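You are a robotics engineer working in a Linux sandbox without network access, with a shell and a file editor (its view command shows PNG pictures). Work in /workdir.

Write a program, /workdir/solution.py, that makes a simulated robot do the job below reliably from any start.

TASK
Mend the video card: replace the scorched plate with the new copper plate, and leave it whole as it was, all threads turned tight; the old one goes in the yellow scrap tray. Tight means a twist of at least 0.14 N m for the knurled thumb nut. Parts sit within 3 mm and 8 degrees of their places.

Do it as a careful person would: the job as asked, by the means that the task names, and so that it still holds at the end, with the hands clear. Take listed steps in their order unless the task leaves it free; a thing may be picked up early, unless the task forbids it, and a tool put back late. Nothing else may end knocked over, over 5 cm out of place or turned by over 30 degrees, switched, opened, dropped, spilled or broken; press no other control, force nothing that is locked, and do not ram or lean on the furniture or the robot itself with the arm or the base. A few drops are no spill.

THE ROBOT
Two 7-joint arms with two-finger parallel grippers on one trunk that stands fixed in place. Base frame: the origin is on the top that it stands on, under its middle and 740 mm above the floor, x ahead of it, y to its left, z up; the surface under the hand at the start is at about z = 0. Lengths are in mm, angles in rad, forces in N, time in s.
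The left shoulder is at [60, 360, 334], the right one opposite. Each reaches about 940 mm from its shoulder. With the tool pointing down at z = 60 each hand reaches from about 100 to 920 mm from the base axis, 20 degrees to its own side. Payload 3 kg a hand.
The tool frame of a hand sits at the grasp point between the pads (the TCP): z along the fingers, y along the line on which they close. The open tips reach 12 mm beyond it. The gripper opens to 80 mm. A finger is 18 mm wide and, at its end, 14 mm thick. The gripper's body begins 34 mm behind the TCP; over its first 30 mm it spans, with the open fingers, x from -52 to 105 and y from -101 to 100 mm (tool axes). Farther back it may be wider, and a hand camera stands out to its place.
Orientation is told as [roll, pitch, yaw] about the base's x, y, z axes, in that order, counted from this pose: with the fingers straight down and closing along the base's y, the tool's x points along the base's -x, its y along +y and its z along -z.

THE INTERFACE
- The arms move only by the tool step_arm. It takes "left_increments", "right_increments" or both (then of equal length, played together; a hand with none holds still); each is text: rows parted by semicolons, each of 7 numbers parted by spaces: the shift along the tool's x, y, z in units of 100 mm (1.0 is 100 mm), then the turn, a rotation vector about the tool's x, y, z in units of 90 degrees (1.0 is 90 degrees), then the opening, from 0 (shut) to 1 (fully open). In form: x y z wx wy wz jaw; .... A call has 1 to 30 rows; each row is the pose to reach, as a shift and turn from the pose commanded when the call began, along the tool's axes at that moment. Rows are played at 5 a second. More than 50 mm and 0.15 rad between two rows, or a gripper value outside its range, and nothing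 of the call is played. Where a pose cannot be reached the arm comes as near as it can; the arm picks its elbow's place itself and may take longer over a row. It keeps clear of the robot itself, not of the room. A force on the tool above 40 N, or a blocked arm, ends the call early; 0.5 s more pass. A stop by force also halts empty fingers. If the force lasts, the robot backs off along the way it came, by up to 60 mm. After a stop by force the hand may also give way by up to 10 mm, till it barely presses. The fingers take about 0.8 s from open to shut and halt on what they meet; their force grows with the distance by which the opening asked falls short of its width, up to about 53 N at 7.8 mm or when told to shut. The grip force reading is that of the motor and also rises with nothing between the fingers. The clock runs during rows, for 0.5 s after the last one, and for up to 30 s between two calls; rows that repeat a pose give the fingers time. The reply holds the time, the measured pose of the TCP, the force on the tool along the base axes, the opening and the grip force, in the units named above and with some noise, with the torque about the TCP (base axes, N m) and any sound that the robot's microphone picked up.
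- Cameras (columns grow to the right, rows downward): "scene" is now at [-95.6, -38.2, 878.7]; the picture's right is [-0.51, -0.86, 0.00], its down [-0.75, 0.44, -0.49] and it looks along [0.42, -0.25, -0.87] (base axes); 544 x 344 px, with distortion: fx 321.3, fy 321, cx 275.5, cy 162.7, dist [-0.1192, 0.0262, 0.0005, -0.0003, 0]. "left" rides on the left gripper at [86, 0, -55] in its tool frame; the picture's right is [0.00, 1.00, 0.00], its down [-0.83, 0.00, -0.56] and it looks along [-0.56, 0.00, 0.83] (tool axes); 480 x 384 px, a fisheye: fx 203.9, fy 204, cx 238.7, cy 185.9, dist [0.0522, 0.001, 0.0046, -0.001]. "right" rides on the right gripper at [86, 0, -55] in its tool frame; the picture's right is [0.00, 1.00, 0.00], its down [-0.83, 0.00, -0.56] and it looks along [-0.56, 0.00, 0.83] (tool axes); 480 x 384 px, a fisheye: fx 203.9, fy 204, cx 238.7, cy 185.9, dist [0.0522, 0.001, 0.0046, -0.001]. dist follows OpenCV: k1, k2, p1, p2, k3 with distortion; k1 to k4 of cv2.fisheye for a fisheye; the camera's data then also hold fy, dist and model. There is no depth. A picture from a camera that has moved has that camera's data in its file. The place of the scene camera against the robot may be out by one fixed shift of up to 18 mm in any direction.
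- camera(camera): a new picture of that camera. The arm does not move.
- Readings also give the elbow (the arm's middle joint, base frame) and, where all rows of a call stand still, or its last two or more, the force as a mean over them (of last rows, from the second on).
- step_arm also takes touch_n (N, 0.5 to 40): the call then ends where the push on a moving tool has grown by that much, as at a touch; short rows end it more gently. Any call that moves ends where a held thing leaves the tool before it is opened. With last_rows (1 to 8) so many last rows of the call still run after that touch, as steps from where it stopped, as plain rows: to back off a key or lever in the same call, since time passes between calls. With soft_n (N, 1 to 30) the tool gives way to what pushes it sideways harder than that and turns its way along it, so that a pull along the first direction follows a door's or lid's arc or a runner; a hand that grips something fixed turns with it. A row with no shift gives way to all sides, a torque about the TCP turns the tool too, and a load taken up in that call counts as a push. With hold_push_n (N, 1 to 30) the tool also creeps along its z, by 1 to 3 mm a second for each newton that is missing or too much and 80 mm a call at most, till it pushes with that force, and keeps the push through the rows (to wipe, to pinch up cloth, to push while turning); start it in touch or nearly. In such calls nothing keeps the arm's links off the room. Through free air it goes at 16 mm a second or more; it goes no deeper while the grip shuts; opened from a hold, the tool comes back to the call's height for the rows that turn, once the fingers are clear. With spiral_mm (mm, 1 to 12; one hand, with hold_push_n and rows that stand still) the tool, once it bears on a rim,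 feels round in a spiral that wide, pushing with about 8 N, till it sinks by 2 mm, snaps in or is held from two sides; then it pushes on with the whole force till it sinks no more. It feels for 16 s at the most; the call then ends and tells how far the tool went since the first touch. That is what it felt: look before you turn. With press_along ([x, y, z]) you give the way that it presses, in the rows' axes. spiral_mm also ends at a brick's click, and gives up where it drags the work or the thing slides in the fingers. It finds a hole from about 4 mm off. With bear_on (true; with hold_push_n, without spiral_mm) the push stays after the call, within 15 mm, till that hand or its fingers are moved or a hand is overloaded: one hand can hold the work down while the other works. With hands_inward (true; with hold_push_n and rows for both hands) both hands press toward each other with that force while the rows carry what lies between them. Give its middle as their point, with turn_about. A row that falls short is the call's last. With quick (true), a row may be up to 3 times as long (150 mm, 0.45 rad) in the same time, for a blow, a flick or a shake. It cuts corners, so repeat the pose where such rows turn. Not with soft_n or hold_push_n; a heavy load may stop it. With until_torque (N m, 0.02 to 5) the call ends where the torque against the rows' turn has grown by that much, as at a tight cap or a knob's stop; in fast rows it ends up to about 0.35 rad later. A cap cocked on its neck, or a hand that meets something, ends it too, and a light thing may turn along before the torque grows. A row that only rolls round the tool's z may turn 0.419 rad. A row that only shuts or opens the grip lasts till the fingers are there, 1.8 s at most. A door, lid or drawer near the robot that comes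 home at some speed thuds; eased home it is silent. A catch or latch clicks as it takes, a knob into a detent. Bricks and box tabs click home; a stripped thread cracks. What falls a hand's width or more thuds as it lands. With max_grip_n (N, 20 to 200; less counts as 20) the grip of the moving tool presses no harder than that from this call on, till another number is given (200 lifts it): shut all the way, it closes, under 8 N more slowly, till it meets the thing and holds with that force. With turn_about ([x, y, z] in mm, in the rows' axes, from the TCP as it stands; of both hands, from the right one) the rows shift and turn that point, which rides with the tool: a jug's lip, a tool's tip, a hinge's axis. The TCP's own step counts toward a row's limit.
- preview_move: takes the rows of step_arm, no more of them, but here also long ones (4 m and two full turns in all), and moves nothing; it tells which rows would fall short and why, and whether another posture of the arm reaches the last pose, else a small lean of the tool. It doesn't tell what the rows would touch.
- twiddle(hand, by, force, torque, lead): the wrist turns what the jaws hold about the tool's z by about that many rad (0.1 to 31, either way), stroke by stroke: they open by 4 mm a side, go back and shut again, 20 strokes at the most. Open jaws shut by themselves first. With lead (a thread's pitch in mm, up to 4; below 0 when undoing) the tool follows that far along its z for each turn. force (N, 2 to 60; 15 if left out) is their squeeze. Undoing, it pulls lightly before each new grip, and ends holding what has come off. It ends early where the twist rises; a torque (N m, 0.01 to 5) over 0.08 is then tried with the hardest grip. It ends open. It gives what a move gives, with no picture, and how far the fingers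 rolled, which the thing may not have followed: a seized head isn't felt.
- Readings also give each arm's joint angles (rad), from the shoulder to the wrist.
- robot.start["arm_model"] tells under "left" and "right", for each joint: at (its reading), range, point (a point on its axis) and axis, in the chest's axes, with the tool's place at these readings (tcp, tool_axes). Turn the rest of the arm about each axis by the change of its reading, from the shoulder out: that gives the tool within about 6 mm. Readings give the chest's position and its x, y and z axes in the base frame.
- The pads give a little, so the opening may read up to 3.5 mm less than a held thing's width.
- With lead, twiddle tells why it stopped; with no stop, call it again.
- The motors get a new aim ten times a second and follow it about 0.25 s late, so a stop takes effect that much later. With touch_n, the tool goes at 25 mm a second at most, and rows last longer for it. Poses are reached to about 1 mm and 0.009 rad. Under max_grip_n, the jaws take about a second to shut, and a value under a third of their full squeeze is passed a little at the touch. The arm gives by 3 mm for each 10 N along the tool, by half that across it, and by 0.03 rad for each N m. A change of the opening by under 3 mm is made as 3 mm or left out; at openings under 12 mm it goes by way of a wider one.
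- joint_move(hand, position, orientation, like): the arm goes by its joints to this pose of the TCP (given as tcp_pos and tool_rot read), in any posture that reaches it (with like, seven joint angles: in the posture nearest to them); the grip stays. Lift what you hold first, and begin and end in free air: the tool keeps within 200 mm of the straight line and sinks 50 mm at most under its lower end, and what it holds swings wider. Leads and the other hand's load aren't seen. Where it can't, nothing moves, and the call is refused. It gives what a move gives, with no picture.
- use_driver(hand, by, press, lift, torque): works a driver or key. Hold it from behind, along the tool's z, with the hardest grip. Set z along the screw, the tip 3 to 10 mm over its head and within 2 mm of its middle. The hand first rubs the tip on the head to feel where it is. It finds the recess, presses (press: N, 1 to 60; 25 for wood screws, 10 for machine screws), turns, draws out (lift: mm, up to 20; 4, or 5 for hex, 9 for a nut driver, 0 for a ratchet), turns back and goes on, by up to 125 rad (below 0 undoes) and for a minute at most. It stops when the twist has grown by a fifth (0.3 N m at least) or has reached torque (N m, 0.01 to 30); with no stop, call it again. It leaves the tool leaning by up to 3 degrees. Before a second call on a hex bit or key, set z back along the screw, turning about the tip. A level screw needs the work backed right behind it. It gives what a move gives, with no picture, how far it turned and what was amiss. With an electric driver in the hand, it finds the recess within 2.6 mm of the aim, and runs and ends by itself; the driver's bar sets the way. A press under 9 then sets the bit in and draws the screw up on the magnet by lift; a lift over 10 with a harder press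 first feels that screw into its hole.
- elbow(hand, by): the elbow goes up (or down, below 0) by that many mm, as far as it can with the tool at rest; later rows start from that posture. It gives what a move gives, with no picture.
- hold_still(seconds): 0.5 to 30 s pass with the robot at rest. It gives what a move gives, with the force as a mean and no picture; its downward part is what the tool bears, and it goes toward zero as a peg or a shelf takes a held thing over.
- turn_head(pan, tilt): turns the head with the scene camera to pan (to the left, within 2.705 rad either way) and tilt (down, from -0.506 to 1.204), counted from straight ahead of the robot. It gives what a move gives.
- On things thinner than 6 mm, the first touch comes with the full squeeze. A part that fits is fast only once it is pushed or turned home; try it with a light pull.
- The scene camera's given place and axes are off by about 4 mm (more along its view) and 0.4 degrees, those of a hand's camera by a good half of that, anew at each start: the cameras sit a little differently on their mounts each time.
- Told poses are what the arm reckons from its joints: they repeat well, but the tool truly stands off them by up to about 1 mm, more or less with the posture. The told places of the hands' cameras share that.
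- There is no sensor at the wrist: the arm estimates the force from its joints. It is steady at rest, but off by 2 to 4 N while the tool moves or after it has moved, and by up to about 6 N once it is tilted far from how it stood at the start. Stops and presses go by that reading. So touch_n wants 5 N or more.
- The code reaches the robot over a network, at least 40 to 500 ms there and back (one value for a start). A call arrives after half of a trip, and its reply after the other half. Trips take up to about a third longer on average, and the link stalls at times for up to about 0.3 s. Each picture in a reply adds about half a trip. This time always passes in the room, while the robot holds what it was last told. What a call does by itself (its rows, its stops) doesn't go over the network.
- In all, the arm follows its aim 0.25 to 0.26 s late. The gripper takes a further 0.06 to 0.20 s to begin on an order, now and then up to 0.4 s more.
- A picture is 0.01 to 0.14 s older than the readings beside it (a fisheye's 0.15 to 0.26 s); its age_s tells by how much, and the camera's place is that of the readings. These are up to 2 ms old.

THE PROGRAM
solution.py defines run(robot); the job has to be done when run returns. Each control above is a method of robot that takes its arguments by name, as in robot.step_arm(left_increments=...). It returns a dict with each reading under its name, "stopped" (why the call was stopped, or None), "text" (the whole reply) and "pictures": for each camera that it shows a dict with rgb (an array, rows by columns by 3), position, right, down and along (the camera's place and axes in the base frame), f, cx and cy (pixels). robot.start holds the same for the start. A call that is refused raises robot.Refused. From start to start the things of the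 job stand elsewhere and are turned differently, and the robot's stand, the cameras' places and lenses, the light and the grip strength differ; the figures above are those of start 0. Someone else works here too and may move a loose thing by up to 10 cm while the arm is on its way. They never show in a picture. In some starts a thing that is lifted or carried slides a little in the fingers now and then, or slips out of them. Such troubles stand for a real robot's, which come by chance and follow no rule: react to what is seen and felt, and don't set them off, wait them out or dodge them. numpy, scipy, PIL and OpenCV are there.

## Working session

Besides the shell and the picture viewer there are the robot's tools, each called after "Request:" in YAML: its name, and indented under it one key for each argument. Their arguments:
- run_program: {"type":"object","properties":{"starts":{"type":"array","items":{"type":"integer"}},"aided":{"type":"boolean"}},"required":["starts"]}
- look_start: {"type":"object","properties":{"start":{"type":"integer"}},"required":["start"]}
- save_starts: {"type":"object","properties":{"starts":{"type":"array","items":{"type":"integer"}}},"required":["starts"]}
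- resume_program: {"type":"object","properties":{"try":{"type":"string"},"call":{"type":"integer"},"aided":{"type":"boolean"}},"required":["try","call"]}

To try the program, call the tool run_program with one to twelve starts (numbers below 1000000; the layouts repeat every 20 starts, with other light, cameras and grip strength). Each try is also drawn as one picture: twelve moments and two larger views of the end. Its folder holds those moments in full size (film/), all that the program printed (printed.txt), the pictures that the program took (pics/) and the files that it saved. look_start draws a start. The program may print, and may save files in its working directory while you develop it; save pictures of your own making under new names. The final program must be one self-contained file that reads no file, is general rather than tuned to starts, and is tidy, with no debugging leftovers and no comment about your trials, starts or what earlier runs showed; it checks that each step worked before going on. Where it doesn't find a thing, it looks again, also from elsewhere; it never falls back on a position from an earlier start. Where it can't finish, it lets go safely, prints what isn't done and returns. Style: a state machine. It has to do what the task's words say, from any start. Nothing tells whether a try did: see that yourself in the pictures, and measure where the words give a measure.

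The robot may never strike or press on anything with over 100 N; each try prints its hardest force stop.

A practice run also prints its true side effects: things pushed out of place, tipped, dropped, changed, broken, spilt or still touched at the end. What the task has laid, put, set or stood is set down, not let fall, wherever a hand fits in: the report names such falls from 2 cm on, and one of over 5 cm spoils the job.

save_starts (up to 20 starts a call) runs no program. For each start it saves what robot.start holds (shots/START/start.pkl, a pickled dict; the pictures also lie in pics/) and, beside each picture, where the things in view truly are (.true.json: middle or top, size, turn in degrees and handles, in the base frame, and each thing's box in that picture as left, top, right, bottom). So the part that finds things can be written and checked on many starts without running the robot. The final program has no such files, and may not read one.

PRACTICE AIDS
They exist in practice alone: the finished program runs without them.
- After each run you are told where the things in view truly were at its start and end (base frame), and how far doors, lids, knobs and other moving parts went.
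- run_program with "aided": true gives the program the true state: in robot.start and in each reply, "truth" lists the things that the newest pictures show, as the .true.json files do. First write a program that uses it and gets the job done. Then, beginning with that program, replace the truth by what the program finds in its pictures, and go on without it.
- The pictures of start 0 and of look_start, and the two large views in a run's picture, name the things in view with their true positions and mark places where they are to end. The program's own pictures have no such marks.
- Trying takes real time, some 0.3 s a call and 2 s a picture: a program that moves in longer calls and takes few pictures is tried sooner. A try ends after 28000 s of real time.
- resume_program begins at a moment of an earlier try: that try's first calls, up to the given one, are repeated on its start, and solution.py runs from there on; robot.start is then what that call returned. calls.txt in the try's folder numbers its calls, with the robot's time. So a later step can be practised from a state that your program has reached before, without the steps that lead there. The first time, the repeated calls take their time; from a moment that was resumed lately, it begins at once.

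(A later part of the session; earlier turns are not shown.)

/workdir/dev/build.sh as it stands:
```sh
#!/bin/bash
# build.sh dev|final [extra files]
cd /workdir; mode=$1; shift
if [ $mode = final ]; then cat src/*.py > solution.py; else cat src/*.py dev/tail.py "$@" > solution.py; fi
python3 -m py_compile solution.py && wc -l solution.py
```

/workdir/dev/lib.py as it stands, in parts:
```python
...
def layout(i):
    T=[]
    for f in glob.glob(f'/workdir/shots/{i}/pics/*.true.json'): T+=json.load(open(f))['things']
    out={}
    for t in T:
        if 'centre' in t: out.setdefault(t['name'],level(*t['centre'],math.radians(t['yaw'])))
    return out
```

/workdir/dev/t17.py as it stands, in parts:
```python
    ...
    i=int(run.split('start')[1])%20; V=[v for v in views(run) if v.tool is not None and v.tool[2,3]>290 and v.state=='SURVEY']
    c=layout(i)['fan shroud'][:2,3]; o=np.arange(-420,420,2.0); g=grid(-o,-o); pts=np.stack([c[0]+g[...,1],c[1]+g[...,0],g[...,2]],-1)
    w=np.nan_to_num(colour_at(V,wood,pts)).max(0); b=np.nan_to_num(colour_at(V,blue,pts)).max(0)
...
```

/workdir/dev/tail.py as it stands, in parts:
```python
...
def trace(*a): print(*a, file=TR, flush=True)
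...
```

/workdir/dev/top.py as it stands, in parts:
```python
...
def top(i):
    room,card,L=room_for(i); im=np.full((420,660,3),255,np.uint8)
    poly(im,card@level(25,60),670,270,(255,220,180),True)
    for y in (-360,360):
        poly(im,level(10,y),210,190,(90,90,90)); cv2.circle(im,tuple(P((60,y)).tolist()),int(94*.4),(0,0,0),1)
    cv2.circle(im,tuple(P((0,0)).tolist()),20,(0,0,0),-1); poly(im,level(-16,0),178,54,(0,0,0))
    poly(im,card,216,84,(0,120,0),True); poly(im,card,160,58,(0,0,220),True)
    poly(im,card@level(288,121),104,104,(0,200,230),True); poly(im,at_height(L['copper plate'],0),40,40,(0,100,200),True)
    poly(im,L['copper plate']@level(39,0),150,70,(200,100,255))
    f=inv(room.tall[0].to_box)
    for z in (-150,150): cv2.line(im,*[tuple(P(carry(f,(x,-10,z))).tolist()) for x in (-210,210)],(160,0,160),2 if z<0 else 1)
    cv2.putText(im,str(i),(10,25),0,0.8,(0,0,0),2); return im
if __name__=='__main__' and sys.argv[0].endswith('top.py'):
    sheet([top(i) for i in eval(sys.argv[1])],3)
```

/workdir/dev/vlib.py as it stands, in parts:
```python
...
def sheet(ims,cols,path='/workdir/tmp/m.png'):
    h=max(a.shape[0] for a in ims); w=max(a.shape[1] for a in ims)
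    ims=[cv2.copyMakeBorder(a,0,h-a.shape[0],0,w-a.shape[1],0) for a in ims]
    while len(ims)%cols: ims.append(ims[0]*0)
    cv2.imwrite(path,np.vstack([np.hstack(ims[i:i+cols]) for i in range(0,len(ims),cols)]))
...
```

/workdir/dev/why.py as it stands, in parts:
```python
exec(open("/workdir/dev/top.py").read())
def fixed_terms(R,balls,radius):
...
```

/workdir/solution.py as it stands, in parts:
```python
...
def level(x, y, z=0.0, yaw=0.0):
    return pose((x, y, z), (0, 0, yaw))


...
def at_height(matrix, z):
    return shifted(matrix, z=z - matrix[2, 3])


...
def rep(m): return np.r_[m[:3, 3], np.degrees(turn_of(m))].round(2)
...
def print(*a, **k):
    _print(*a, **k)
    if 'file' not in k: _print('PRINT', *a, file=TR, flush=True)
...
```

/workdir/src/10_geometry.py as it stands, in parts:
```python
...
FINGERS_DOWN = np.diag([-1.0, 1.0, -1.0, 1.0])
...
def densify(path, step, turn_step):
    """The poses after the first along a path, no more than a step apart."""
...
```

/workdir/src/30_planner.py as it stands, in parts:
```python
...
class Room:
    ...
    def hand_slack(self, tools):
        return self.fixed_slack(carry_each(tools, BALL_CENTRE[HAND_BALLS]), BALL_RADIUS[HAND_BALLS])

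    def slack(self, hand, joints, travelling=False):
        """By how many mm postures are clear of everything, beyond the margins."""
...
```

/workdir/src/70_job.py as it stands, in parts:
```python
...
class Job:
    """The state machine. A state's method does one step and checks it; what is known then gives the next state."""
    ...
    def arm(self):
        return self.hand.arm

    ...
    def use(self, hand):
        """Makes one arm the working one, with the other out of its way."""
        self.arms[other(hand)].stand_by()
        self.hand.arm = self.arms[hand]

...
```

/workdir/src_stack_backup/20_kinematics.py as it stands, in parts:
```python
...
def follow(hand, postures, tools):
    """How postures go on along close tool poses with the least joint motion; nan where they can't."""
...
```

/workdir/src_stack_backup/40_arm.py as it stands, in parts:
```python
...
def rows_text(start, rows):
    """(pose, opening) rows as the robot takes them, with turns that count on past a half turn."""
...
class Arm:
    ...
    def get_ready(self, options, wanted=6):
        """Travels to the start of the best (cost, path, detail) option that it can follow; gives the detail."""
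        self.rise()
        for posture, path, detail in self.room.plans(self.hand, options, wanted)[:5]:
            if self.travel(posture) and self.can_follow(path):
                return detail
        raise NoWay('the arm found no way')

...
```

```bash
cd /workdir; for f in 20_kinematics 30_planner 55_things 60_handling; do diff src_stack_backup/$f.py src/$f.py | head -150 | cut -c1-200; done | head -260; ls -la src_stack_backup
```

```text
142,144c142,143
<     def can_reach(self, hand, tool):
<         """Whether the arm can come down to a tool's pose from the height of travel."""
<         path = way_up(hand, tool)[::-1]
---
>     def can_reach(self, hand, path):
>         """Whether the arm can follow a path that begins at the height of travel."""
5c5,6
< COOLER_TOP = 52.0
---
> SHROUD_TOP = 52.0
> FAN_TOP = 48.0
14c15
< def cooler_outline():
---
> def shroud_outline():
20a22,31
> def sink_outline():
>     """Its two eyes and their necks, the fins next to the fans, its sides, and the fans' hubs and screws."""
>     ring, neck, block = circle(86, 8, 24), rectangle(158, 13.6, 2), rectangle(125.8, 58, 4)
>     fin = block[block[:, 2] > 0] * (1, 1, -1, 1)
>     screws = [circle(33 + x, 1.9, 4) + (0, y, 0, 0) for x in (-21.6, 21.6) for y in (-21.6, 21.6)]
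>     eye = np.vstack([ring[ring[:, 0] > 82], circle(86, 3.1, 12, -1), neck[(neck[:, 0] > 73) & (neck[:, 2] == 0)]])
>     end = np.vstack([wall(eye, -25, -25), wall(fin, -12, -12), wall(np.vstack([circle(33, 8.1, 12), *screws]), 0, 0)])
>     return np.vstack([end, end * (-1, 1, -1, 1, 1, 1), wall(block[block[:, 2] == 0][::3], -8, -28)])
> 
> 
26a38
> @dataclasses.dataclass(eq=False)
28c40
<     """A kind of thing: its size, its top face, the turn that leaves it the same, its looks and its grips.
---
>     """A kind of thing, how it looks and how it is gripped. A thing's pose is that of the middle of its top."""
30,31c42,53
<     A thing's pose is that of the middle of its top. A grip is given as (cost, shift along it, pitch).
<     """
---
>     size: tuple
>     period: float  # the turn that leaves it the same, 0 if any does
>     face: tuple  # the part of its top that has its colour
>     colour: object
>     outline: np.ndarray
>     channels: tuple  # images in which its outline may show
>     tries: int = 2  # of fitting the outline, from guesses a little apart
>     sure: float = 0.45  # the least share of the outline that must show
>     blur: float = 0.0  # what one view can't tell of its place
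>     depth: float = 0.0
>     opening: float = 80.0
>     holds: tuple = ()  # (cost, shift along it, pitch) of its grips
33,37c55,56
<     def __init__(self, size, face, period, outline, channel, colour, depth=0.0, opening=80.0, grips=(), sure=0.45):
<         self.size, self.face, self.period = size, face, period
<         self.outline, self.channel, self.colour = outline, channel, colour
<         self.depth, self.opening, self.sure = depth, opening, sure
<         self.grips = [(cost, grip_pose(yaw, along, depth, pitch)) for cost, along, pitch in grips
---
>     def __post_init__(self):
>         self.grips = [(cost, grip_pose(yaw, along, self.depth, pitch)) for cost, along, pitch in self.holds
39c58,59
<         self.underside = grid(*(np.linspace(-side, side, 2 + side // 20) / 2 for side in size[:2]), -size[2]).reshape(-1, 3)
---
>         spans = (np.linspace(-side, side, 2 + side // 20) / 2 for side in self.size[:2])
>         self.underside = grid(*spans, -self.size[2]).reshape(-1, 3)
45c65
<     def fit(self, views, place, spread=LYING_FLAT, reach=6.0):
---
>     def fit(self, views, guess, spread=LYING_FLAT, frame=None):
48,50c68,84
<         place, quality = fit_outline(views, self.outline, self.channel, place, spread, reach)
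<         face = carry(place, grid(*(np.linspace(-side, side, 8) / 2 for side in self.face)))
<         return place, quality * min(1.0, float(mean_of(colour_at(views, self.colour, face), least=8)) / 0.45)
---
>         axes, chance, best = guess if frame is None else frame, np.random.default_rng(0), (guess, 0.0)
>         face = grid(*(np.linspace(-side, side, 8) / 2 for side in self.face))
>         for attempt, channel in zip(range(self.tries), itertools.cycle(self.channels)):
>             nudge = chance.normal(0, np.minimum(spread, (3, 3, 4, 0.03, 0.03, 0.04))) * (attempt >= len(self.channels))
>             start = axes @ pose(nudge[:3], nudge[3:]) @ inv(axes) @ guess
>             place, quality, _ = fit_outline(views, self, channel, start, spread, 7.0, frame)
>             if frame is None:
>                 quality *= min(1.0, float(mean_of(colour_at(views, self.colour, carry(place, face)), least=8)) / 0.45)
>             if quality > best[1] + 0.03:
>                 best = place, quality
>             if quality > 0.85:
>                 break
>         return best
> 
>     def fit_held(self, view, guess):
>         """The same for a thing between the pads, where it can only slide in their plane."""
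>         return self.fit([view], guess, (30, 1, 30, 0.005, 0.3 if self.size[0] > 100 else 0.03, 0.01), view.tool)
75c109
<         fits = [self.fit(views, guess, spread, 8.0) for guess in self.guesses(views, near, z, reach)]
---
>         fits = [self.fit(views, guess, spread) for guess in self.guesses(views, near, z, reach)]
81,89c115,127
< PLATE_GRIPS = [(0, 0, 0.0), (5, 0, 0.2), (10, 0, 0.4), (14, 0, 0.5), (18, 0, 0.58)]
< COOLER = Kind((188, 58, 32), (160, 58), math.pi, cooler_outline(), redness, red, 28.0, 80.0,
<               [(0, 0, 0.15), (3, 12, 0.2), (6, 24, 0.25), (10, 36, 0.3)])
< NUT = Kind((20, 20, 24), (17, 17), 0, NUT_OUTLINE, whiteness, pale, 20.0, 38.0, [(0, 0, 0.0), (5, 0, -0.12), (9, 0, 0.25)], 0.6)
< NEW_PLATE = Kind((40, 40, 6), (40, 40), math.pi / 2, wall(rectangle(40, 40, 3), 0, -6), warmth, copper,
<                  4.5, 51.0, PLATE_GRIPS)
< OLD_PLATE = Kind((40, 40, 6), (40, 40), math.pi / 2, wall(rectangle(40, 40, 3), 0, np.nan), warmth, brown,
<                  4.5, 51.0, PLATE_GRIPS)
< TRAY = Kind((104, 104, 24), (104, 104), math.pi / 2, wall(rectangle(104, 104, 8), 0, -24), yellowness, yellow)
---
> PLATE_OUTLINE = np.vstack([wall(rectangle(40, 40, 3), 0, 0), wall(rectangle(40, 40, 3), np.nan, -6)])
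> PLATE_HOLDS = ((0, 0, 0.0), (5, 0, 0.2), (10, 0, 0.4), (14, 0, 0.5), (18, 0, 0.58))
> SHROUD = Kind((188, 58, 29), math.pi, (160, 58), red, shroud_outline(), (redness,),
>               depth=11.0, holds=((0, 0, 0.0), (6, 15, 0.0), (8, 0, 0.15), (12, 25, 0.15), (16, 20, 0.3)))
> SINK = Kind((188, 58, 28), math.pi, (118, 52), grey, sink_outline(), (any_colour, whiteness), tries=24, sure=0.55,
>             depth=24.0, holds=((0, 0, 0.15), (3, 12, 0.2), (6, 24, 0.25), (10, 36, 0.3)))
> NUT = Kind((20, 20, 24), 0, (17, 17), pale, NUT_OUTLINE, (whiteness, any_colour), tries=4, sure=0.6, blur=2.5,
>            depth=20.0, opening=38.0, holds=((0, 0, 0.0), (5, 0, -0.12), (9, 0, 0.25)))
> NEW_PLATE = Kind((40, 40, 6), math.pi / 2, (40, 40), copper, PLATE_OUTLINE, (any_colour, warmth), tries=8,
>                  depth=4.5, opening=51.0, holds=PLATE_HOLDS)
> OLD_PLATE = Kind((40, 40, 6), math.pi / 2, (40, 40), brown, wall(rectangle(40, 40, 3), 0, np.nan), (warmth, darkness),
>                  depth=4.5, opening=51.0, holds=PLATE_HOLDS)
> TRAY = Kind((104, 104, 24), math.pi / 2, (104, 104), yellow, wall(rectangle(104, 104, 8), 0, -24), (yellowness,))
93c131
<     """A loose thing: where it was last seen, where it was when first picked up, and how far it has been dealt with."""
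---
>     """A loose thing: where it is, where it was at first, and how far it has been dealt with."""
98c136
<         self.loose = self.fitted = self.tight = False
---
>         self.fitted = self.tight = False
103a142,145
>     def begin_at(self, place):
>         self.home = place
>         self.put(place)
> 
117c159
<         middle = view.on_plane(pixels.mean(0), COOLER_TOP)
---
>         middle = view.on_plane(pixels.mean(0), SHROUD_TOP)
15a16,21
> def squared(held, grip):
>     """How a part sits once the pads have shut on it: they leave it only its shift and turn in their plane."""
>     off = held @ grip
>     return pose(off[:3, 3] * (1, 0, 1), turn_of(off) * (0, 1, 0)) @ inv(grip)
> 
> 
61c67
<             if start is None and not (self.clears_rim(first) and self.room.can_reach(self.arm.hand, first)):
---
>             if start is None and not (self.clears_rim(first) and self.room.can_reach(self.arm.hand, way_up(self.arm.hand, first)[::-1])):
81a88,92
>     def way_down(self, part, grip, tool):
>         """Poses from the height of travel down to a tool's; near the table they keep a held part straight."""
>         above = self.room.skim([tool], underside_with(part, grip))[0]
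>         return way_up(self.arm.hand, above)[::-1] + [tool]
> 
86c97
<             if not any(grip is other_grip for other_grip in usable) and room.can_reach(hand, last):
---
>             if not any(grip is known for known in usable) and room.can_reach(hand, self.way_down(part, grip, last)):
88c99
<                 yield cost, way_up(hand, first)[::-1], (grip, target, None)
---
>                 yield cost, self.way_down(part, grip, first), (grip, target, None)
96c107,108
<         part.place = place
---
>         if distance > part.kind.blur:
>             part.place = place
113c125
<         """Picks a part up with a grip that lets it be brought to one of the targets."""
---
>         """Picks a part up with a grip that lets it be brought to one of the targets; gives how far it slid."""
127c139,144
<         del self.room.low[part.name]
---
>         return self.lift(part, grip)
> 
>     def lift(self, part, grip):
>         """Lifts a part that the fingers have shut on clear of what is round it; gives how far it slid."""
>         arm, start = self.arm, self.arm.aim
>         self.held = squared(inv(arm.tool) @ part.place, grip)
129,134c146,148
<         if part.home is None:
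<             part.home = part.place
<         place, quality = kind.fit([arm.look()], part.place, reach=4.0)
<         self.held = inv(arm.tool) @ (place if quality > kind.sure else part.place)
<         start = arm.aim
<         if not arm.move(*self.room.skim([start], underside_with(part, grip)), speed=25, rest=1, touch_n=14) and self.holds(kind):
---
>         del self.room.low[part.name]
>         arm.move(*self.room.skim([start], underside_with(part, grip)), speed=25, rest=1, touch_n=14)
>         if arm.stopped and self.holds(part.kind):
137d150
<             part.loose = False
139a153
>         return self.slide()
150,151c164,165
<         kind, before = self.carried.kind, self.arm.tool @ self.held
<         place, quality = kind.fit([self.arm.look()], before, ANY_POSE if kind is COOLER else LYING_FLAT, 8.0)
---
>         kind = self.carried.kind
>         place, quality = kind.fit_held(self.arm.look(), self.arm.tool @ self.held)
154,155c168,172
<         self.held = inv(self.arm.tool) @ place
<         return norm(carry(place, kind.underside) - carry(before, kind.underside), axis=-1).max()
---
>         held = squared(inv(self.arm.tool) @ place, inv(self.held))
>         slid = norm(carry(held, kind.underside) - carry(self.held, kind.underside), axis=-1).max()
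>         if slid > kind.blur:
>             self.held = held
>         return slid
165c182
<                 target = arm.get_ready(self.varied((cost, way_up(arm.hand, target @ grip)[::-1], target)
---
>                 target = arm.get_ready(self.varied((cost, self.way_down(part, grip, target @ grip), target)
total 100
drwxr-xr-x  2 agent agent  4096 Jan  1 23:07 .
drwxr-xr-x 11 agent agent  4096 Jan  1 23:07 ..
-rw-r--r--  1 agent agent  2976 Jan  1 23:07 10_geometry.py
-rw-r--r--  1 agent agent  7216 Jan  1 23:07 20_kinematics.py
-rw-r--r--  1 agent agent 11588 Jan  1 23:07 30_planner.py
-rw-r--r--  1 agent agent  7679 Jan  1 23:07 40_arm.py
-rw-r--r--  1 agent agent 10981 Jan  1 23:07 50_vision.py
-rw-r--r--  1 agent agent  8412 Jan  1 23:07 55_things.py
-rw-r--r--  1 agent agent 12362 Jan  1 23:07 60_handling.py
-rw-r--r--  1 agent agent 17532 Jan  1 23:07 70_job.py
```

```bash
cd /workdir; cat dev/x_guard.py | head -60; ls -la dev/x_guard.py runs/014_start18 runs/013_start11 runs/008_start11 | head -50; cat runs/008_start11/printed.txt | head -60
```

```text
def _undo(self):
    arm=self.arm
    def prev(tag,tools):
        t=self.robot.r.preview_move(**{arm.hand+'_increments':rows_text(arm.aim,[(x,arm.jaw) for x in tools])})['text']
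        trace('PREV',tag,t[:900].replace('\n',' / '))
        c=follow(arm.hand,[arm.joints],tools)[0]; trace('   model',self.room.slack(arm.hand,c).round(), 'hand',self.room.hand_slack(tools).round())
    for nut in self.nuts:
        out=(nut.place[:3,3]-shoulder(arm.hand))*(1,1,0); r=norm(out); opts=[]
        for yaw in np.arange(0,6.28,0.1):
            t=nut.place@grip_pose(yaw,0,20,0); d=t[:3,0]*np.sign(t[:3,0]@out)*max(0,228-r)
            opts.append((-min(30,self.room.hand_slack([t])[0]),[shifted(t,*d[:2],47),shifted(t,*d[:2]*0.6,20),t],(t,d)))
        try: t,d=arm.get_ready(cheapest_first(opts))
        except Trouble as e: trace('NOWAY',e); continue
        trace('NUT',nut.place[:3,3],'r',r,'yaw',yaw_of(t@FINGERS_DOWN),arm.joints)
        arm.set_jaw(38)
        prev('over and down 115,110..70',[shifted(t,z=47-5*i) for i in range(10)])
        arm.move(shifted(t,*d[:2]*0.6,20),t,speed=25,touch_n=8,rest=1)
        trace('AT',arm.joints)
        prev('up 73,78..',[shifted(t,z=5*i) for i in range(1,16)])
        for s in (1,-1): prev('roll %d x0.1'%s,[t@pose(turn=(0,0,0.1*s*i)) for i in range(1,31)])
        for s in (1,-1):
            arm.move(t@pose(turn=(0,0,0.35*s)),touch_n=8); trace('ROLLED',arm.joints,follow(arm.hand,[arm.joints],[t@pose(turn=(0,0,0.35*s*k)) for k in (0.5,0)])[0,-1]); arm.move(t); trace('BACK',arm.joints)
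        arm.move(shifted(t,*d[:2]*0.6,20),shifted(t,*d[:2],47),speed=50)
    return State.DONE
Job.undo_nut=_undo
Job.finish=lambda s,st:None
-rw-r--r-- 1 agent agent 1681 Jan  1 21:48 dev/x_guard.py

runs/008_start11:
total 1188
drwxr-xr-x  4 agent agent    4096 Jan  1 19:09 .
drwxr-xr-x 52 agent agent    4096 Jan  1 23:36 ..
-rw-r--r--  1 agent agent     606 Jan  1  1970 calls.txt
drwxr-xr-x  2 agent agent    4096 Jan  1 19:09 film
-rw-r--r--  1 agent agent 1167431 Jan  1  1970 film.png
drwxr-xr-x  2 agent agent    4096 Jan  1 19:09 pics
-rw-r--r--  1 agent agent    2937 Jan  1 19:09 printed.txt
-rw-r--r--  1 agent agent    7612 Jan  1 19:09 probe.pkl
-rw-r--r--  1 agent agent   11517 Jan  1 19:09 solution.py

runs/013_start11:
total 18420
drwxr-xr-x  4 agent agent     4096 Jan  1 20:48 .
drwxr-xr-x 52 agent agent     4096 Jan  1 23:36 ..
-rw-r--r--  1 agent agent     2722 Jan  1  1970 calls.txt
drwxr-xr-x  2 agent agent     4096 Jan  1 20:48 film
-rw-r--r--  1 agent agent  1479808 Jan  1  1970 film.png
-rw-r--r--  1 agent agent 17262144 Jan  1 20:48 log.pkl
drwxr-xr-x  2 agent agent     4096 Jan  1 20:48 pics
-rw-r--r--  1 agent agent      147 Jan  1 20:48 printed.txt
-rw-r--r--  1 agent agent    71774 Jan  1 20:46 solution.py
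-rw-r--r--  1 agent agent    15198 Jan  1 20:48 trace.txt

runs/014_start18:
total 7720
drwxr-xr-x  4 agent agent    4096 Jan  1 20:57 .
drwxr-xr-x 52 agent agent    4096 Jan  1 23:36 ..
-rw-r--r--  1 agent agent    1376 Jan  1  1970 calls.txt
drwxr-xr-x  2 agent agent    4096 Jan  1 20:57 film
-rw-r--r--  1 agent agent 1672790 Jan  1  1970 film.png
-rw-r--r--  1 agent agent 6114435 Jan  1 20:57 log.pkl
drwxr-xr-x  2 agent agent    4096 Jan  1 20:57 pics
-rw-r--r--  1 agent agent      38 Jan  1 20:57 printed.txt
-rw-r--r--  1 agent agent   72042 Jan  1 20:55 solution.py
-rw-r--r--  1 agent agent   12576 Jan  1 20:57 trace.txt
 t 4.6 cmd [ 300. -380.  130.] [0.    0.    3.142] is [299.9, -380.0, 130.3] [-0.003, -0.003, 3.138] F [0.4, 0.5, 0.6] M [-0.02, -0.02, 0.0] w 80.0 0.1 q [1.333, 0.194, -1.56, 2.702, -2.709, -0.48, -0.613]
right [ 300 -380   27] [-1  0  0] 180 (23, "the arm would meet the robot's body") 0.29
right [ 300 -440   27] [-1  0  0] 180 (28, "the arm would meet the robot's body") 0.33
right [ 300 -380   70] [-1  0  0] 180 (21, "the arm would meet the robot's body") 0.24
right [ 300 -440   70] [-1  0  0] 180 (26, "the arm would meet the robot's body") 0.21
right [ 300 -380  110] [-1  0  0] 180 (12, "the arm would meet the robot's body") 0.28
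right [ 300 -440  110] [-1  0  0] 180 (17, "the arm would meet the robot's body") 0.44
 t 6.6 cmd [ 300. -380.  130.] [ 0.     0.    -2.618] is [299.9, -379.6, 130.1] [-0.002, -0.002, -2.613] F [2.0, -0.4, -0.1] M [0.03, 0.22, 0.06] w 80.0 0.2 q [1.333, 0.178, -1.546, 2.698, -2.742, -0.473, -1.101]
right [ 300 -380   27] [-1  0  0] -150 (20, "the arm would meet the robot's body") 0.28
right [ 300 -440   27] [-1  0  0] -150 (19, "the arm would meet the robot's body") 0.32
right [ 300 -380   70] [-1  0  0] -150 (22, "the arm would meet the robot's body") 0.25
right [ 300 -440   70] [-1  0  0] -150 (19, "the arm would meet the robot's body") 0.26
right [ 300 -380  110] [-1  0  0] -150 (12, "the arm would meet the robot's body") 0.28
right [ 300 -440  110] [-1  0  0] -150 (17, "the arm would meet the robot's body") 0.25
 t 8.6 cmd [ 300. -380.  130.] [ 0.     0.    -2.094] is [299.7, -379.8, 129.9] [0.0, -0.002, -2.091] F [-0.1, -1.4, -1.2] M [0.19, -0.06, 0.18] w 80.0 0.1 q [1.33, 0.162, -1.532, 2.697, -2.775, -0.466, -1.583]
right [ 300 -380   27] [-1  0  0] -120 (12, "the arm would meet the robot's body") 0.33
right [ 300 -440   27] [-1  0  0] -120 (15, "the arm would meet the robot's body") 0.35
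right [ 300 -380   70] [-1  0  0] -120 (12, "the arm would meet the robot's body") 0.35
right [ 300 -440   70] [-1  0  0] -120 (15, "the arm would meet the robot's body") 0.31
right [ 300 -380  110] [-1  0  0] -120 (13, "the arm would meet the robot's body") 0.3
right [ 300 -440  110] [-1  0  0] -120 (16, "the arm would meet the robot's body") 0.27
 t 10.6 cmd [ 300. -380.  130.] [ 0.     0.    -1.571] is [300.0, -379.8, 130.0] [0.0, 0.0, -1.571] F [0.2, -0.2, -0.4] M [0.01, -0.03, 0.16] w 80.0 0.1 q [1.335, 0.171, -1.543, 2.698, -2.759, -0.469, -2.124]
right [ 300 -380   27] [-1  0  0] -90 (11, "the arm would meet the robot's body") 0.54
right [ 300 -440   27] [-1  0  0] -90 (18, "the arm would meet the robot's body") 0.33
right [ 300 -380   70] [-1  0  0] -90 (11, "the arm would meet the robot's body") 0.37
right [ 300 -440   70] [-1  0  0] -90 (18, "the arm would meet the robot's body") 0.29
right [ 300 -380  110] [-1  0  0] -90 (12, "the arm would meet the robot's body") 0.3
right [ 300 -440  110] [-1  0  0] -90 (17, "the arm would meet the robot's body") 0.24
```

```bash
cd /workdir; ls runs/*/probe.pkl; tail -40 runs/008_start11/solution.py; cat dev/x9.py | head -50; python3 - <<'E'
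exec(open('/workdir/dev/top.py').read().split("if __name__=='__main__' and sys.argv[0].endswith('top.py')")[0])
for i in range(20):
    L=layout(i); card=at_height(L['fan shroud'],0); print(i,rep(card)[[0,1,5]],'copper',rep(L['copper plate'])[[0,1,5]],'tray',rep(card@level(288,121))[:2])
sheet([top(i) for i in (11,17,4,6,9,19,15,16,0)],3)
E
```

```text
runs/008_start11/probe.pkl
runs/008_start7/probe.pkl
runs/010_start18/probe.pkl
    res=None
    for y in yaws:
        q=ik(hand,np.array(p,float),down(y),Q7)
        if not len(q): continue
        c=clear(hand,q); jm=np.minimum(q-Q_LO,Q_HI-q).min(1)
        sc=np.minimum(c.min(1),jm*200)
        i=sc.argmax()
        if res is None or sc[i]>res[0]: res=(round(sc[i]),round(math.degrees(y)),q[i].round(2),c[i].round())
    return res
import time, re
def run(robot):
    out = []
    def probe(a, way, start, d, R, n=26, st=4.0):
        rows = [(np.array(p, float), Q, 1.0) for p, Q in way] + [(np.array(start, float) + np.array(d) * st * i, R, 1.0) for i in range(n)]
        t = time.time()
        try: txt = robot.preview_move(**{a.hand + '_increments': a.text(rows)})['text']
        except robot.Refused as e: txt = 'REFUSED %s' % e
        m = re.search(r'\(row (\d+): (.*?);', txt)
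        out.append((a.hand, a.r[a.hand + '_joint angles'], way, start, d, R, st, txt))
        print(a.hand, np.round(start), np.round(d, 2), round(math.degrees(R2rpy(R)[2])), (int(m.group(1)) - len(way) - 1, m.group(2)) if m else txt, round(time.time() - t, 2))
        pickle.dump(out, open('probe.pkl', 'wb'))
    def goto(a, p, R, q0):
        q = ik(a.hand, np.array(p, float), R, Q7); a.jm(p, R, q[np.abs(q - q0).sum(1).argmin()]); a.show()
    if robot.start['right_tcp_pos'][1] < -400:
        a = Arm(robot, 'right')
        for yaw in (180, 210, 240, 270):
            R = down(math.radians(yaw))
            goto(a, [300, -380, 130], R, [0, 0.25, -0.12, 2.7, -2.74, -0.2, -0.8 - math.radians(yaw - 180)])
            for z in (27, 70, 110):
                for y in (-380, -440):
                    probe(a, [], [300, y, z], [-1, 0, 0], R, 30, 4.0)
    else:
        a = Arm(robot, 'left')
        for yaw in (0, 45, 90, 135, 180, 225):
            R = down(math.radians(yaw))
            goto(a, [250, 0, 130], R, [0.5, 0.4, 0.6, 2.5, -0.6, 0.4, 1.0 + -math.radians(yaw)*0.8])
            for z in (30, 70, 130):
                probe(a, [], [205, 0, z], [-1, 0, 0], R, 30, 4.0)
                probe(a, [([220, 200, z], R)], [30, 185, z], [0, -1, 0], R, 29, 4.0)
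                probe(a, [], [145, 145, z], [-.7071, -.7071, 0], R, 30, 4.0)
def tell(a):
    print('      ', ' | '.join(l for l in a.reply['text'].split('\n') if not re.match(r'(left|right|chest|head|clock)', l))[:200])
def st(a): truth(a.reply, 'sink', 'shroud')
def G(off, z, pitch): return level(off, 0, z) @ FINGERS_DOWN @ pose(turn=(0, pitch, 0))
def run(robot):
    room = Room(); arms = {h: Arm(robot, h, room) for h in SIDE}; a = arms['right']
    card = level(195, 70, 0, -math.pi / 2)
    print('camera side', carry(card @ G(0, 36, 0.3), (86, 0, -55)))
    pitch = 0.3 if carry(card @ G(0, 36, 0.3), (86, 0, -55))[2] > 100 else -0.3
    for off, p in ((20, pitch), (-20, pitch), (35, 0), (-50, 0)):
        g = card @ G(off, 36, p); print('==', off, p)
        a.move(shifted(g, z=35), jaw=1); a.move(g, speed=25, rest=1, touch_n=6); show(a, 'at'); snap(robot, 'right', 'at', a)
        a.play([(a.aim, 0.0)] * 3, max_grip_n=200); snap(robot, 'right', 'grip', a)
        a.move(shifted(a.aim, z=62), speed=30, rest=2); show(a, 'lift'); st(a); snap(robot, 'right', 'lift', a)
        a.move(shifted(a.aim, 100), a.aim, speed=100, rest=25); st(a); snap(robot, 'right', 'held', a)
        a.move(at_height(a.aim, 30), speed=20, touch_n=5); show(a, ' down'); st(a)
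        if a.tool[2, 3] > 45:
            a.play([(a.aim, 0.0)] * 3, hold_push_n=5, spiral_mm=3); a.aim = a.tool.copy(); show(a, ' spiral'); st(a)
        if a.tool[2, 3] > 45: return
        a.move(a.aim, jaw=1, rest=1); a.move(shifted(a.aim, z=35))
    g = card @ G(0, 36, 0)
    a.move(shifted(g, z=35), jaw=1); a.move(g, speed=40); a.play([(a.aim, 0.0)] * 3); a.move(shifted(g, z=62), speed=40)
    a.move(shifted(g, 160, 0, 62), shifted(g, 160, 0, -8)); a.move(shifted(g, 160, 0, -26), speed=15, touch_n=5); show(a, 'parked')
    a.move(a.aim, jaw=1, rest=1); a.move(at_height(a.aim, 100)); st(a); snap(robot, 'right', 'parked', a)
    a.move(card @ G(0, 100, 0), jaw=0.62); a.move(card @ G(0, 50, 0), rest=1); snap(robot, 'right', 'bare', a)
    print('CALL MARK', a.reply['clock'])
    for p, offs in ((0, ((0, 0), (0.8, 0), (0, 1.0), (1.6, 0), (0, -2))), (pitch * 1.8, ((0, 0), (0, 1.0)))):
        a.move(card @ G(0, 50, p), jaw=0.62); a.move(card @ G(0, 16, p), speed=10, touch_n=5); show(a, 'probe %.2f' % p)
        z = a.tool[2, 3] + 1.0
        a.move(card @ G(0, z, p), rest=1); snap(robot, 'right', 'at plate', a)
        a.play([(a.aim, 0.0)] * 3, max_grip_n=200); show(a, 'grip'); snap(robot, 'right', 'plate grip', a)
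        for dx, dy in offs:
            a.move(at_height(a.aim, z + 14), speed=30); t = shifted(card @ G(0, z, p), dx, dy)
            a.move(shifted(t, z=14), shifted(t, z=8), rest=1); show(a, ' over %s %s' % (dx, dy)); snap(robot, 'right', 'plate held', a)
            a.move(shifted(t, z=-3), speed=8, touch_n=5); show(a, ' down'); truth(a.reply, 'scorched')
            if a.tool[2, 3] > z + 1.2:
                a.play([(a.aim, 0.0)] * 3, hold_push_n=5, spiral_mm=3); a.aim = a.tool.copy(); show(a, ' spiral'); truth(a.reply, 'scorched')
        a.move(a.aim, jaw=0.62, rest=1); a.move(at_height(a.aim, 50))
    a.move(card @ G(0, 50, 0), jaw=0.62); a.move(card @ G(0, 27, 0), speed=15); a.play([(a.aim, 0.0)] * 3); a.move(card @ G(0, 90, 0))
    a.move(shifted(a.aim, 80, -30), shifted(a.aim, 80, -30, -70)); a.move(shifted(a.aim, z=-10), speed=10, touch_n=5); show(a, 'plate on mat')
    a.move(a.aim, jaw=0.62, rest=1); a.move(at_height(a.aim, 70), rest=1); snap(robot, 'right', 'plate on mat', a); a.move(at_height(a.aim, 100))
    for off, z in ((0, 100), (0, 45), (40, 45), (70, 45)):
        a.move(card @ G(off, max(z, 70), 0), card @ G(off, z, 0), rest=1, jaw=1); snap(robot, 'right', 'empty seat', a)
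    a.move(card @ G(0, 100, 0)); t = card @ level(0, 0, 0, 1.0) @ G(0, 80, 0); a.move(t, rest=1); snap(robot, 'right', 'empty seat', a)
0 [ 245. -280.  -90.] copper [ 193. -496.  -67.] tray [ 366. -568.]
1 [ 245. -280.  -90.] copper [ 211. -490. -105.] tray [ 366. -568.]
2 [ 245. -280.  -90.] copper [ 218. -487.  -87.] tray [ 366. -568.]
3 [ 245. -280.  -90.] copper [ 219. -485. -101.] tray [ 366. -568.]
4 [ 258.  194. -135.] copper [ 104.  174. -163.] tray [139.91 -95.21]
5 [195.  70. -90.] copper [  92. -108.  -87.] tray [ 316. -218.]
6 [ 258.  194. -135.] copper [  77.  213. -127.] tray [139.91 -95.21]
7 [195.  70. -90.] copper [ 172. -136.  -95.] tray [ 316. -218.]
8 [195.  70. -90.] copper [ 191. -140.  -86.] tray [ 316. -218.]
9 [ 258.  194. -135.] copper [  96.  203. -118.] tray [139.91 -95.21]
10 [ 245. -280.  -90.] copper [ 218. -531.  -88.] tray [ 366. -568.]
11 [ 245. -380.  -90.] copper [ 142. -541.  -72.] tray [ 366. -668.]
12 [195.  70. -90.] copper [ 171. -115. -104.] tray [ 316. -218.]
13 [ 245. -380.  -90.] copper [ 145. -585. -118.] tray [ 366. -668.]
14 [ 245. -380.  -90.] copper [ 145. -593.  -66.] tray [ 366. -668.]
15 [  25. -124.   45.] copper [219. -79.  60.] tray [143.09 165.21]
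16 [  95. -124.   45.] copper [278.  55.  20.] tray [213.09 165.21]
17 [ 245. -380.  -90.] copper [ 117. -570.  -70.] tray [ 366. -668.]
18 [ 245. -330.  -90.] copper [ 179. -531.  -99.] tray [ 366. -618.]
19 [195. -30. -90.] copper [ 113. -136.  -91.] tray [ 316. -318.]
```

View /workdir/tmp/m.png

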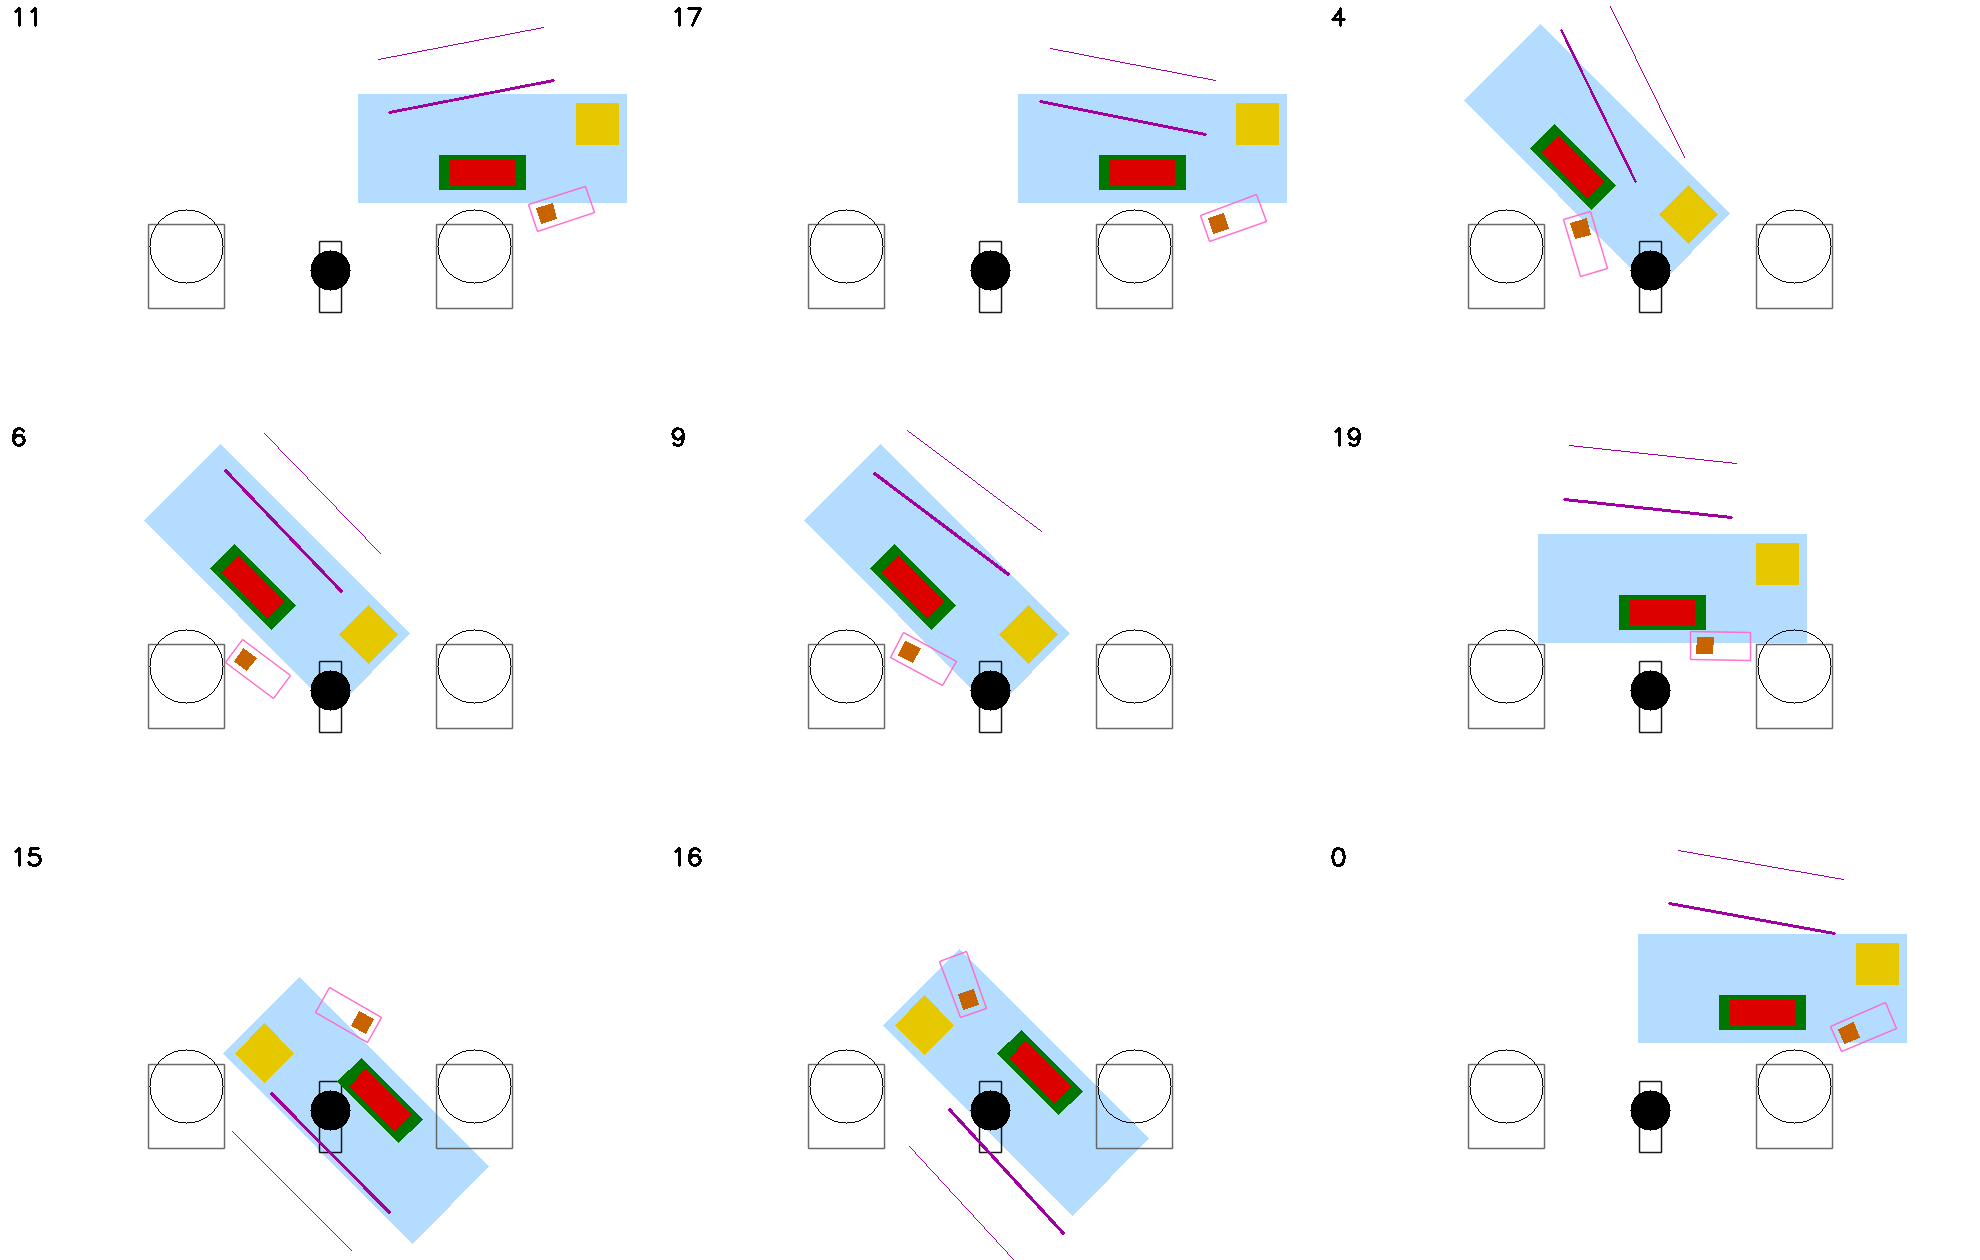

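```bash
cd /workdir; cat > dev/x_base.py <<'E'
import re
def _undo(self):
    def prev(arm,tag,lead,tools):
        rows=densify([arm.aim,*lead],400,1.5)
        t=self.robot.r.preview_move(**{arm.hand+'_increments':rows_text(arm.aim,[(x,0.64) for x in rows+tools])})['text']
        m=re.search(r'\(row (\d+): (.*?);',t)
        k=int(m.group(1))-len(rows)-1 if m else None
        c=follow(arm.hand,[arm.joints],densify([arm.aim,*lead],30,.3)+tools)[0][-len(tools):]
        s=self.room.slack(arm.hand,c); h=self.room.hand_slack(tools)
        trace('PREV',tag,'first bad',k,m and m.group(2),'| model',int((s>0).cumprod().sum()),'hand',int((h>0).cumprod().sum()))
        return k
    self.room.low={}
    for hand,axis,angles in (('right',(60,360),(-20,-45,-65,-80,-95,-110)),):
        self.use(hand); arm=self.arm
        for th in np.radians(angles):
            for name,turn in (('end+',math.pi/2),('end-',-math.pi/2),('back',math.pi),('diag',0.75*math.pi),('diag-',-0.75*math.pi)):
                at=lambda r,z: level(axis[0]+r*math.cos(th),axis[1]+r*math.sin(th),z,th+turn)@FINGERS_DOWN
                top=at_height(at(0,0),130); top[:2,3]=(190,130)
                try: arm.get_ready([(0,[top],None)])
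                except Trouble as e: trace('NOWAY',name,th); continue
                for z in (27,70):
                    prev(arm,'%s th%.0f %s z%d (r=220-5k)'%(hand,math.degrees(th),name,z),[at(220,130),at(220,z)],[at(220-5*k,z) for k in range(26)])
    raise SystemError
Job.undo_nut=_undo
Job.calibrate_closely=lambda s,v: s.shroud.place
E
dev/build.sh dev dev/x_base.py
```

```text
1874 solution.py
```

Request:
run_program:
  starts: [9]
  aided: true

```text
start 9: the program ran to its end; ended at 175 s after 167 calls; force stops 0; side effects: none; picture: runs/024_start9/film.png
truly, at the start (base frame, mm): copper plate middle [96.0, 203.0, 16.0], turned -118.0 degrees; wide heat sink middle [258.0, 194.0, 30.0], turned -135.0 degrees; card fan middle [281.0, 218.0, 42.0], turned -135.0 degrees; card fan middle [235.0, 171.0, 42.0], turned -135.0 degrees; fan shroud middle [258.0, 194.0, 37.0], turned -135.0 degrees; knurled thumb nut middle [319.0, 255.0, 64.0], turned -135.0 degrees; knurled thumb nut middle [197.0, 134.0, 64.0], turned -135.0 degrees; yellow scrap tray top [140.0, -95.0, 4.0], turned 45.0 degrees; video card leaflet middle [493.0, 64.0, 133.0], turned -127.0 degrees; green keycap middle [584.0, 533.0, 6.0], turned -49.0 degrees; red keycap middle [618.0, 498.0, 6.0], turned -139.0 degrees; purple keycap middle [621.0, 574.0, 6.0], turned -135.0 degrees; orange keycap middle [657.0, 534.0, 6.0], turned -49.0 degrees
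truly, at the end (base frame, mm): copper plate middle [96.0, 203.0, 16.0], turned -118.0 degrees; wide heat sink middle [258.0, 194.0, 30.0], turned -135.0 degrees; card fan middle [281.0, 218.0, 42.0], turned -135.0 degrees; card fan middle [235.0, 171.0, 42.0], turned -135.0 degrees; fan shroud middle [258.0, 194.0, 37.0], turned -135.0 degrees; knurled thumb nut middle [319.0, 255.0, 64.0], turned -135.0 degrees; knurled thumb nut middle [197.0, 134.0, 64.0], turned -135.0 degrees; yellow scrap tray top [140.0, -95.0, 4.0], turned 45.0 degrees; plate holder middle [78.0, 169.0, 7.0], turned -118.0 degrees; yellow scrap tray middle [140.0, -95.0, 12.0], turned -135.0 degrees; video card leaflet middle [493.0, 64.0, 133.0], turned -127.0 degrees
Traceback (most recent call last):
  File "solution.py", line 1844, in run
    try: JOB.run()
         ~~~~~~~^^
  File "solution.py", line 1449, in run
    getattr(self, state.name.lower())()
    ~~~~~~~~~~~~~~~~~~~~~~~~~~~~~~~~~^^
  File "solution.py", line 1872, in _undo
    raise SystemError
SystemError

end t175 calls 107
```

```bash
cd /workdir; grep "PREV\|NOWAY" runs/024_start9/trace.txt | sed "s/the arm would meet the robot's//"
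```

```text
PREV right th-20 end+ z27 (r=220-5k) first bad 4  body | model 5 hand 5
PREV right th-20 end+ z70 (r=220-5k) first bad 4  body | model 0 hand 5
PREV right th-20 end- z27 (r=220-5k) first bad 4  body | model 5 hand 5
PREV right th-20 end- z70 (r=220-5k) first bad 4  body | model 0 hand 5
PREV right th-20 back z27 (r=220-5k) first bad 11 the arm would meet the other arm | model 6 hand 16
PREV right th-20 back z70 (r=220-5k) first bad 7 the arm would meet the other arm | model 0 hand 16
PREV right th-20 diag z27 (r=220-5k) first bad 11 the arm would meet the other arm | model 6 hand 8
PREV right th-20 diag z70 (r=220-5k) first bad 7 the arm would meet the other arm | model 0 hand 11
PREV right th-20 diag- z27 (r=220-5k) first bad 10  body | model 6 hand 11
PREV right th-20 diag- z70 (r=220-5k) first bad 7 the arm would meet the other arm | model 0 hand 11
PREV right th-45 end+ z27 (r=220-5k) first bad 3  body | model 1 hand 1
PREV right th-45 end+ z70 (r=220-5k) first bad 4  body | model 5 hand 5
PREV right th-45 end- z27 (r=220-5k) first bad 4  body | model 1 hand 1
PREV right th-45 end- z70 (r=220-5k) first bad 4  body | model 5 hand 5
PREV right th-45 back z27 (r=220-5k) first bad 14 the arm would meet the other arm | model 8 hand 13
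PREV right th-45 back z70 (r=220-5k) first bad 9 the arm would meet the other arm | model 5 hand 16
PREV right th-45 diag z27 (r=220-5k) first bad 11  body | model 4 hand 4
PREV right th-45 diag z70 (r=220-5k) first bad 9 the arm would meet the other arm | model 5 hand 11
PREV right th-45 diag- z27 (r=220-5k) first bad 10  body | model 8 hand 11
PREV right th-45 diag- z70 (r=220-5k) first bad 10 the arm would meet the other arm | model 5 hand 11
PREV right th-65 end+ z27 (r=220-5k) first bad 3  body | model 0 hand 0
PREV right th-65 end+ z70 (r=220-5k) first bad 4  body | model 5 hand 5
PREV right th-65 end- z27 (r=220-5k) first bad 4  body | model 0 hand 0
PREV right th-65 end- z70 (r=220-5k) first bad 4  body | model 5 hand 5
PREV right th-65 back z27 (r=220-5k) first bad 14  body | model 13 hand 13
PREV right th-65 back z70 (r=220-5k) first bad 14 the arm would meet the other arm | model 10 hand 16
PREV right th-65 diag z27 (r=220-5k) first bad 12  body | model 7 hand 7
PREV right th-65 diag z70 (r=220-5k) first bad 12  body | model 10 hand 11
PREV right th-65 diag- z27 (r=220-5k) first bad 9  body | model 7 hand 7
PREV right th-65 diag- z70 (r=220-5k) first bad 10  body | model 10 hand 11
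PREV right th-80 end+ z27 (r=220-5k) first bad 4  body | model 0 hand 1
PREV right th-80 end+ z70 (r=220-5k) first bad 4  body | model 0 hand 5
PREV right th-80 end- z27 (r=220-5k) first bad 4  body | model 0 hand 1
PREV right th-80 end- z70 (r=220-5k) first bad 4  body | model 0 hand 5
PREV right th-80 back z27 (r=220-5k) first bad 14  body | model 0 hand 14
PREV right th-80 back z70 (r=220-5k) first bad 14  body | model 0 hand 16
PREV right th-80 diag z27 (r=220-5k) first bad 12  body | model 0 hand 7
PREV right th-80 diag z70 (r=220-5k) first bad 12  body | model 0 hand 11
PREV right th-80 diag- z27 (r=220-5k) first bad 9  body | model 0 hand 4
PREV right th-80 diag- z70 (r=220-5k) first bad 10  body | model 0 hand 11
PREV right th-95 end+ z27 (r=220-5k) first bad -2  body | model 0 hand 0
PREV right th-95 end+ z70 (r=220-5k) first bad -2  body | model 0 hand 5
PREV right th-95 end- z27 (r=220-5k) first bad 5  body | model 0 hand 0
PREV right th-95 end- z70 (r=220-5k) first bad 5  body | model 0 hand 5
PREV right th-95 back z27 (r=220-5k) first bad 14  body | model 0 hand 0
PREV right th-95 back z70 (r=220-5k) first bad 14  body | model 0 hand 0
PREV right th-95 diag z27 (r=220-5k) first bad 8  body | model 0 hand 4
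PREV right th-95 diag z70 (r=220-5k) first bad 8  body | model 0 hand 11
PREV right th-95 diag- z27 (r=220-5k) first bad 10  body | model 0 hand 6
PREV right th-95 diag- z70 (r=220-5k) first bad 10  body | model 0 hand 11
PREV right th-110 end+ z27 (r=220-5k) first bad -2  body | model 0 hand 0
PREV right th-110 end+ z70 (r=220-5k) first bad -2  body | model 0 hand 5
PREV right th-110 end- z27 (r=220-5k) first bad -1  body | model 0 hand 0
PREV right th-110 end- z70 (r=220-5k) first bad -1  body | model 0 hand 5
PREV right th-110 back z27 (r=220-5k) first bad -1  body | model 0 hand 8
PREV right th-110 back z70 (r=220-5k) first bad -1  body | model 0 hand 16
PREV right th-110 diag z27 (r=220-5k) first bad -2  body | model 0 hand 0
PREV right th-110 diag z70 (r=220-5k) first bad -2  body | model 0 hand 11
PREV right th-110 diag- z27 (r=220-5k) first bad -1  body | model 0 hand 7
PREV right th-110 diag- z70 (r=220-5k) first bad -1  body | model 0 hand 11
```

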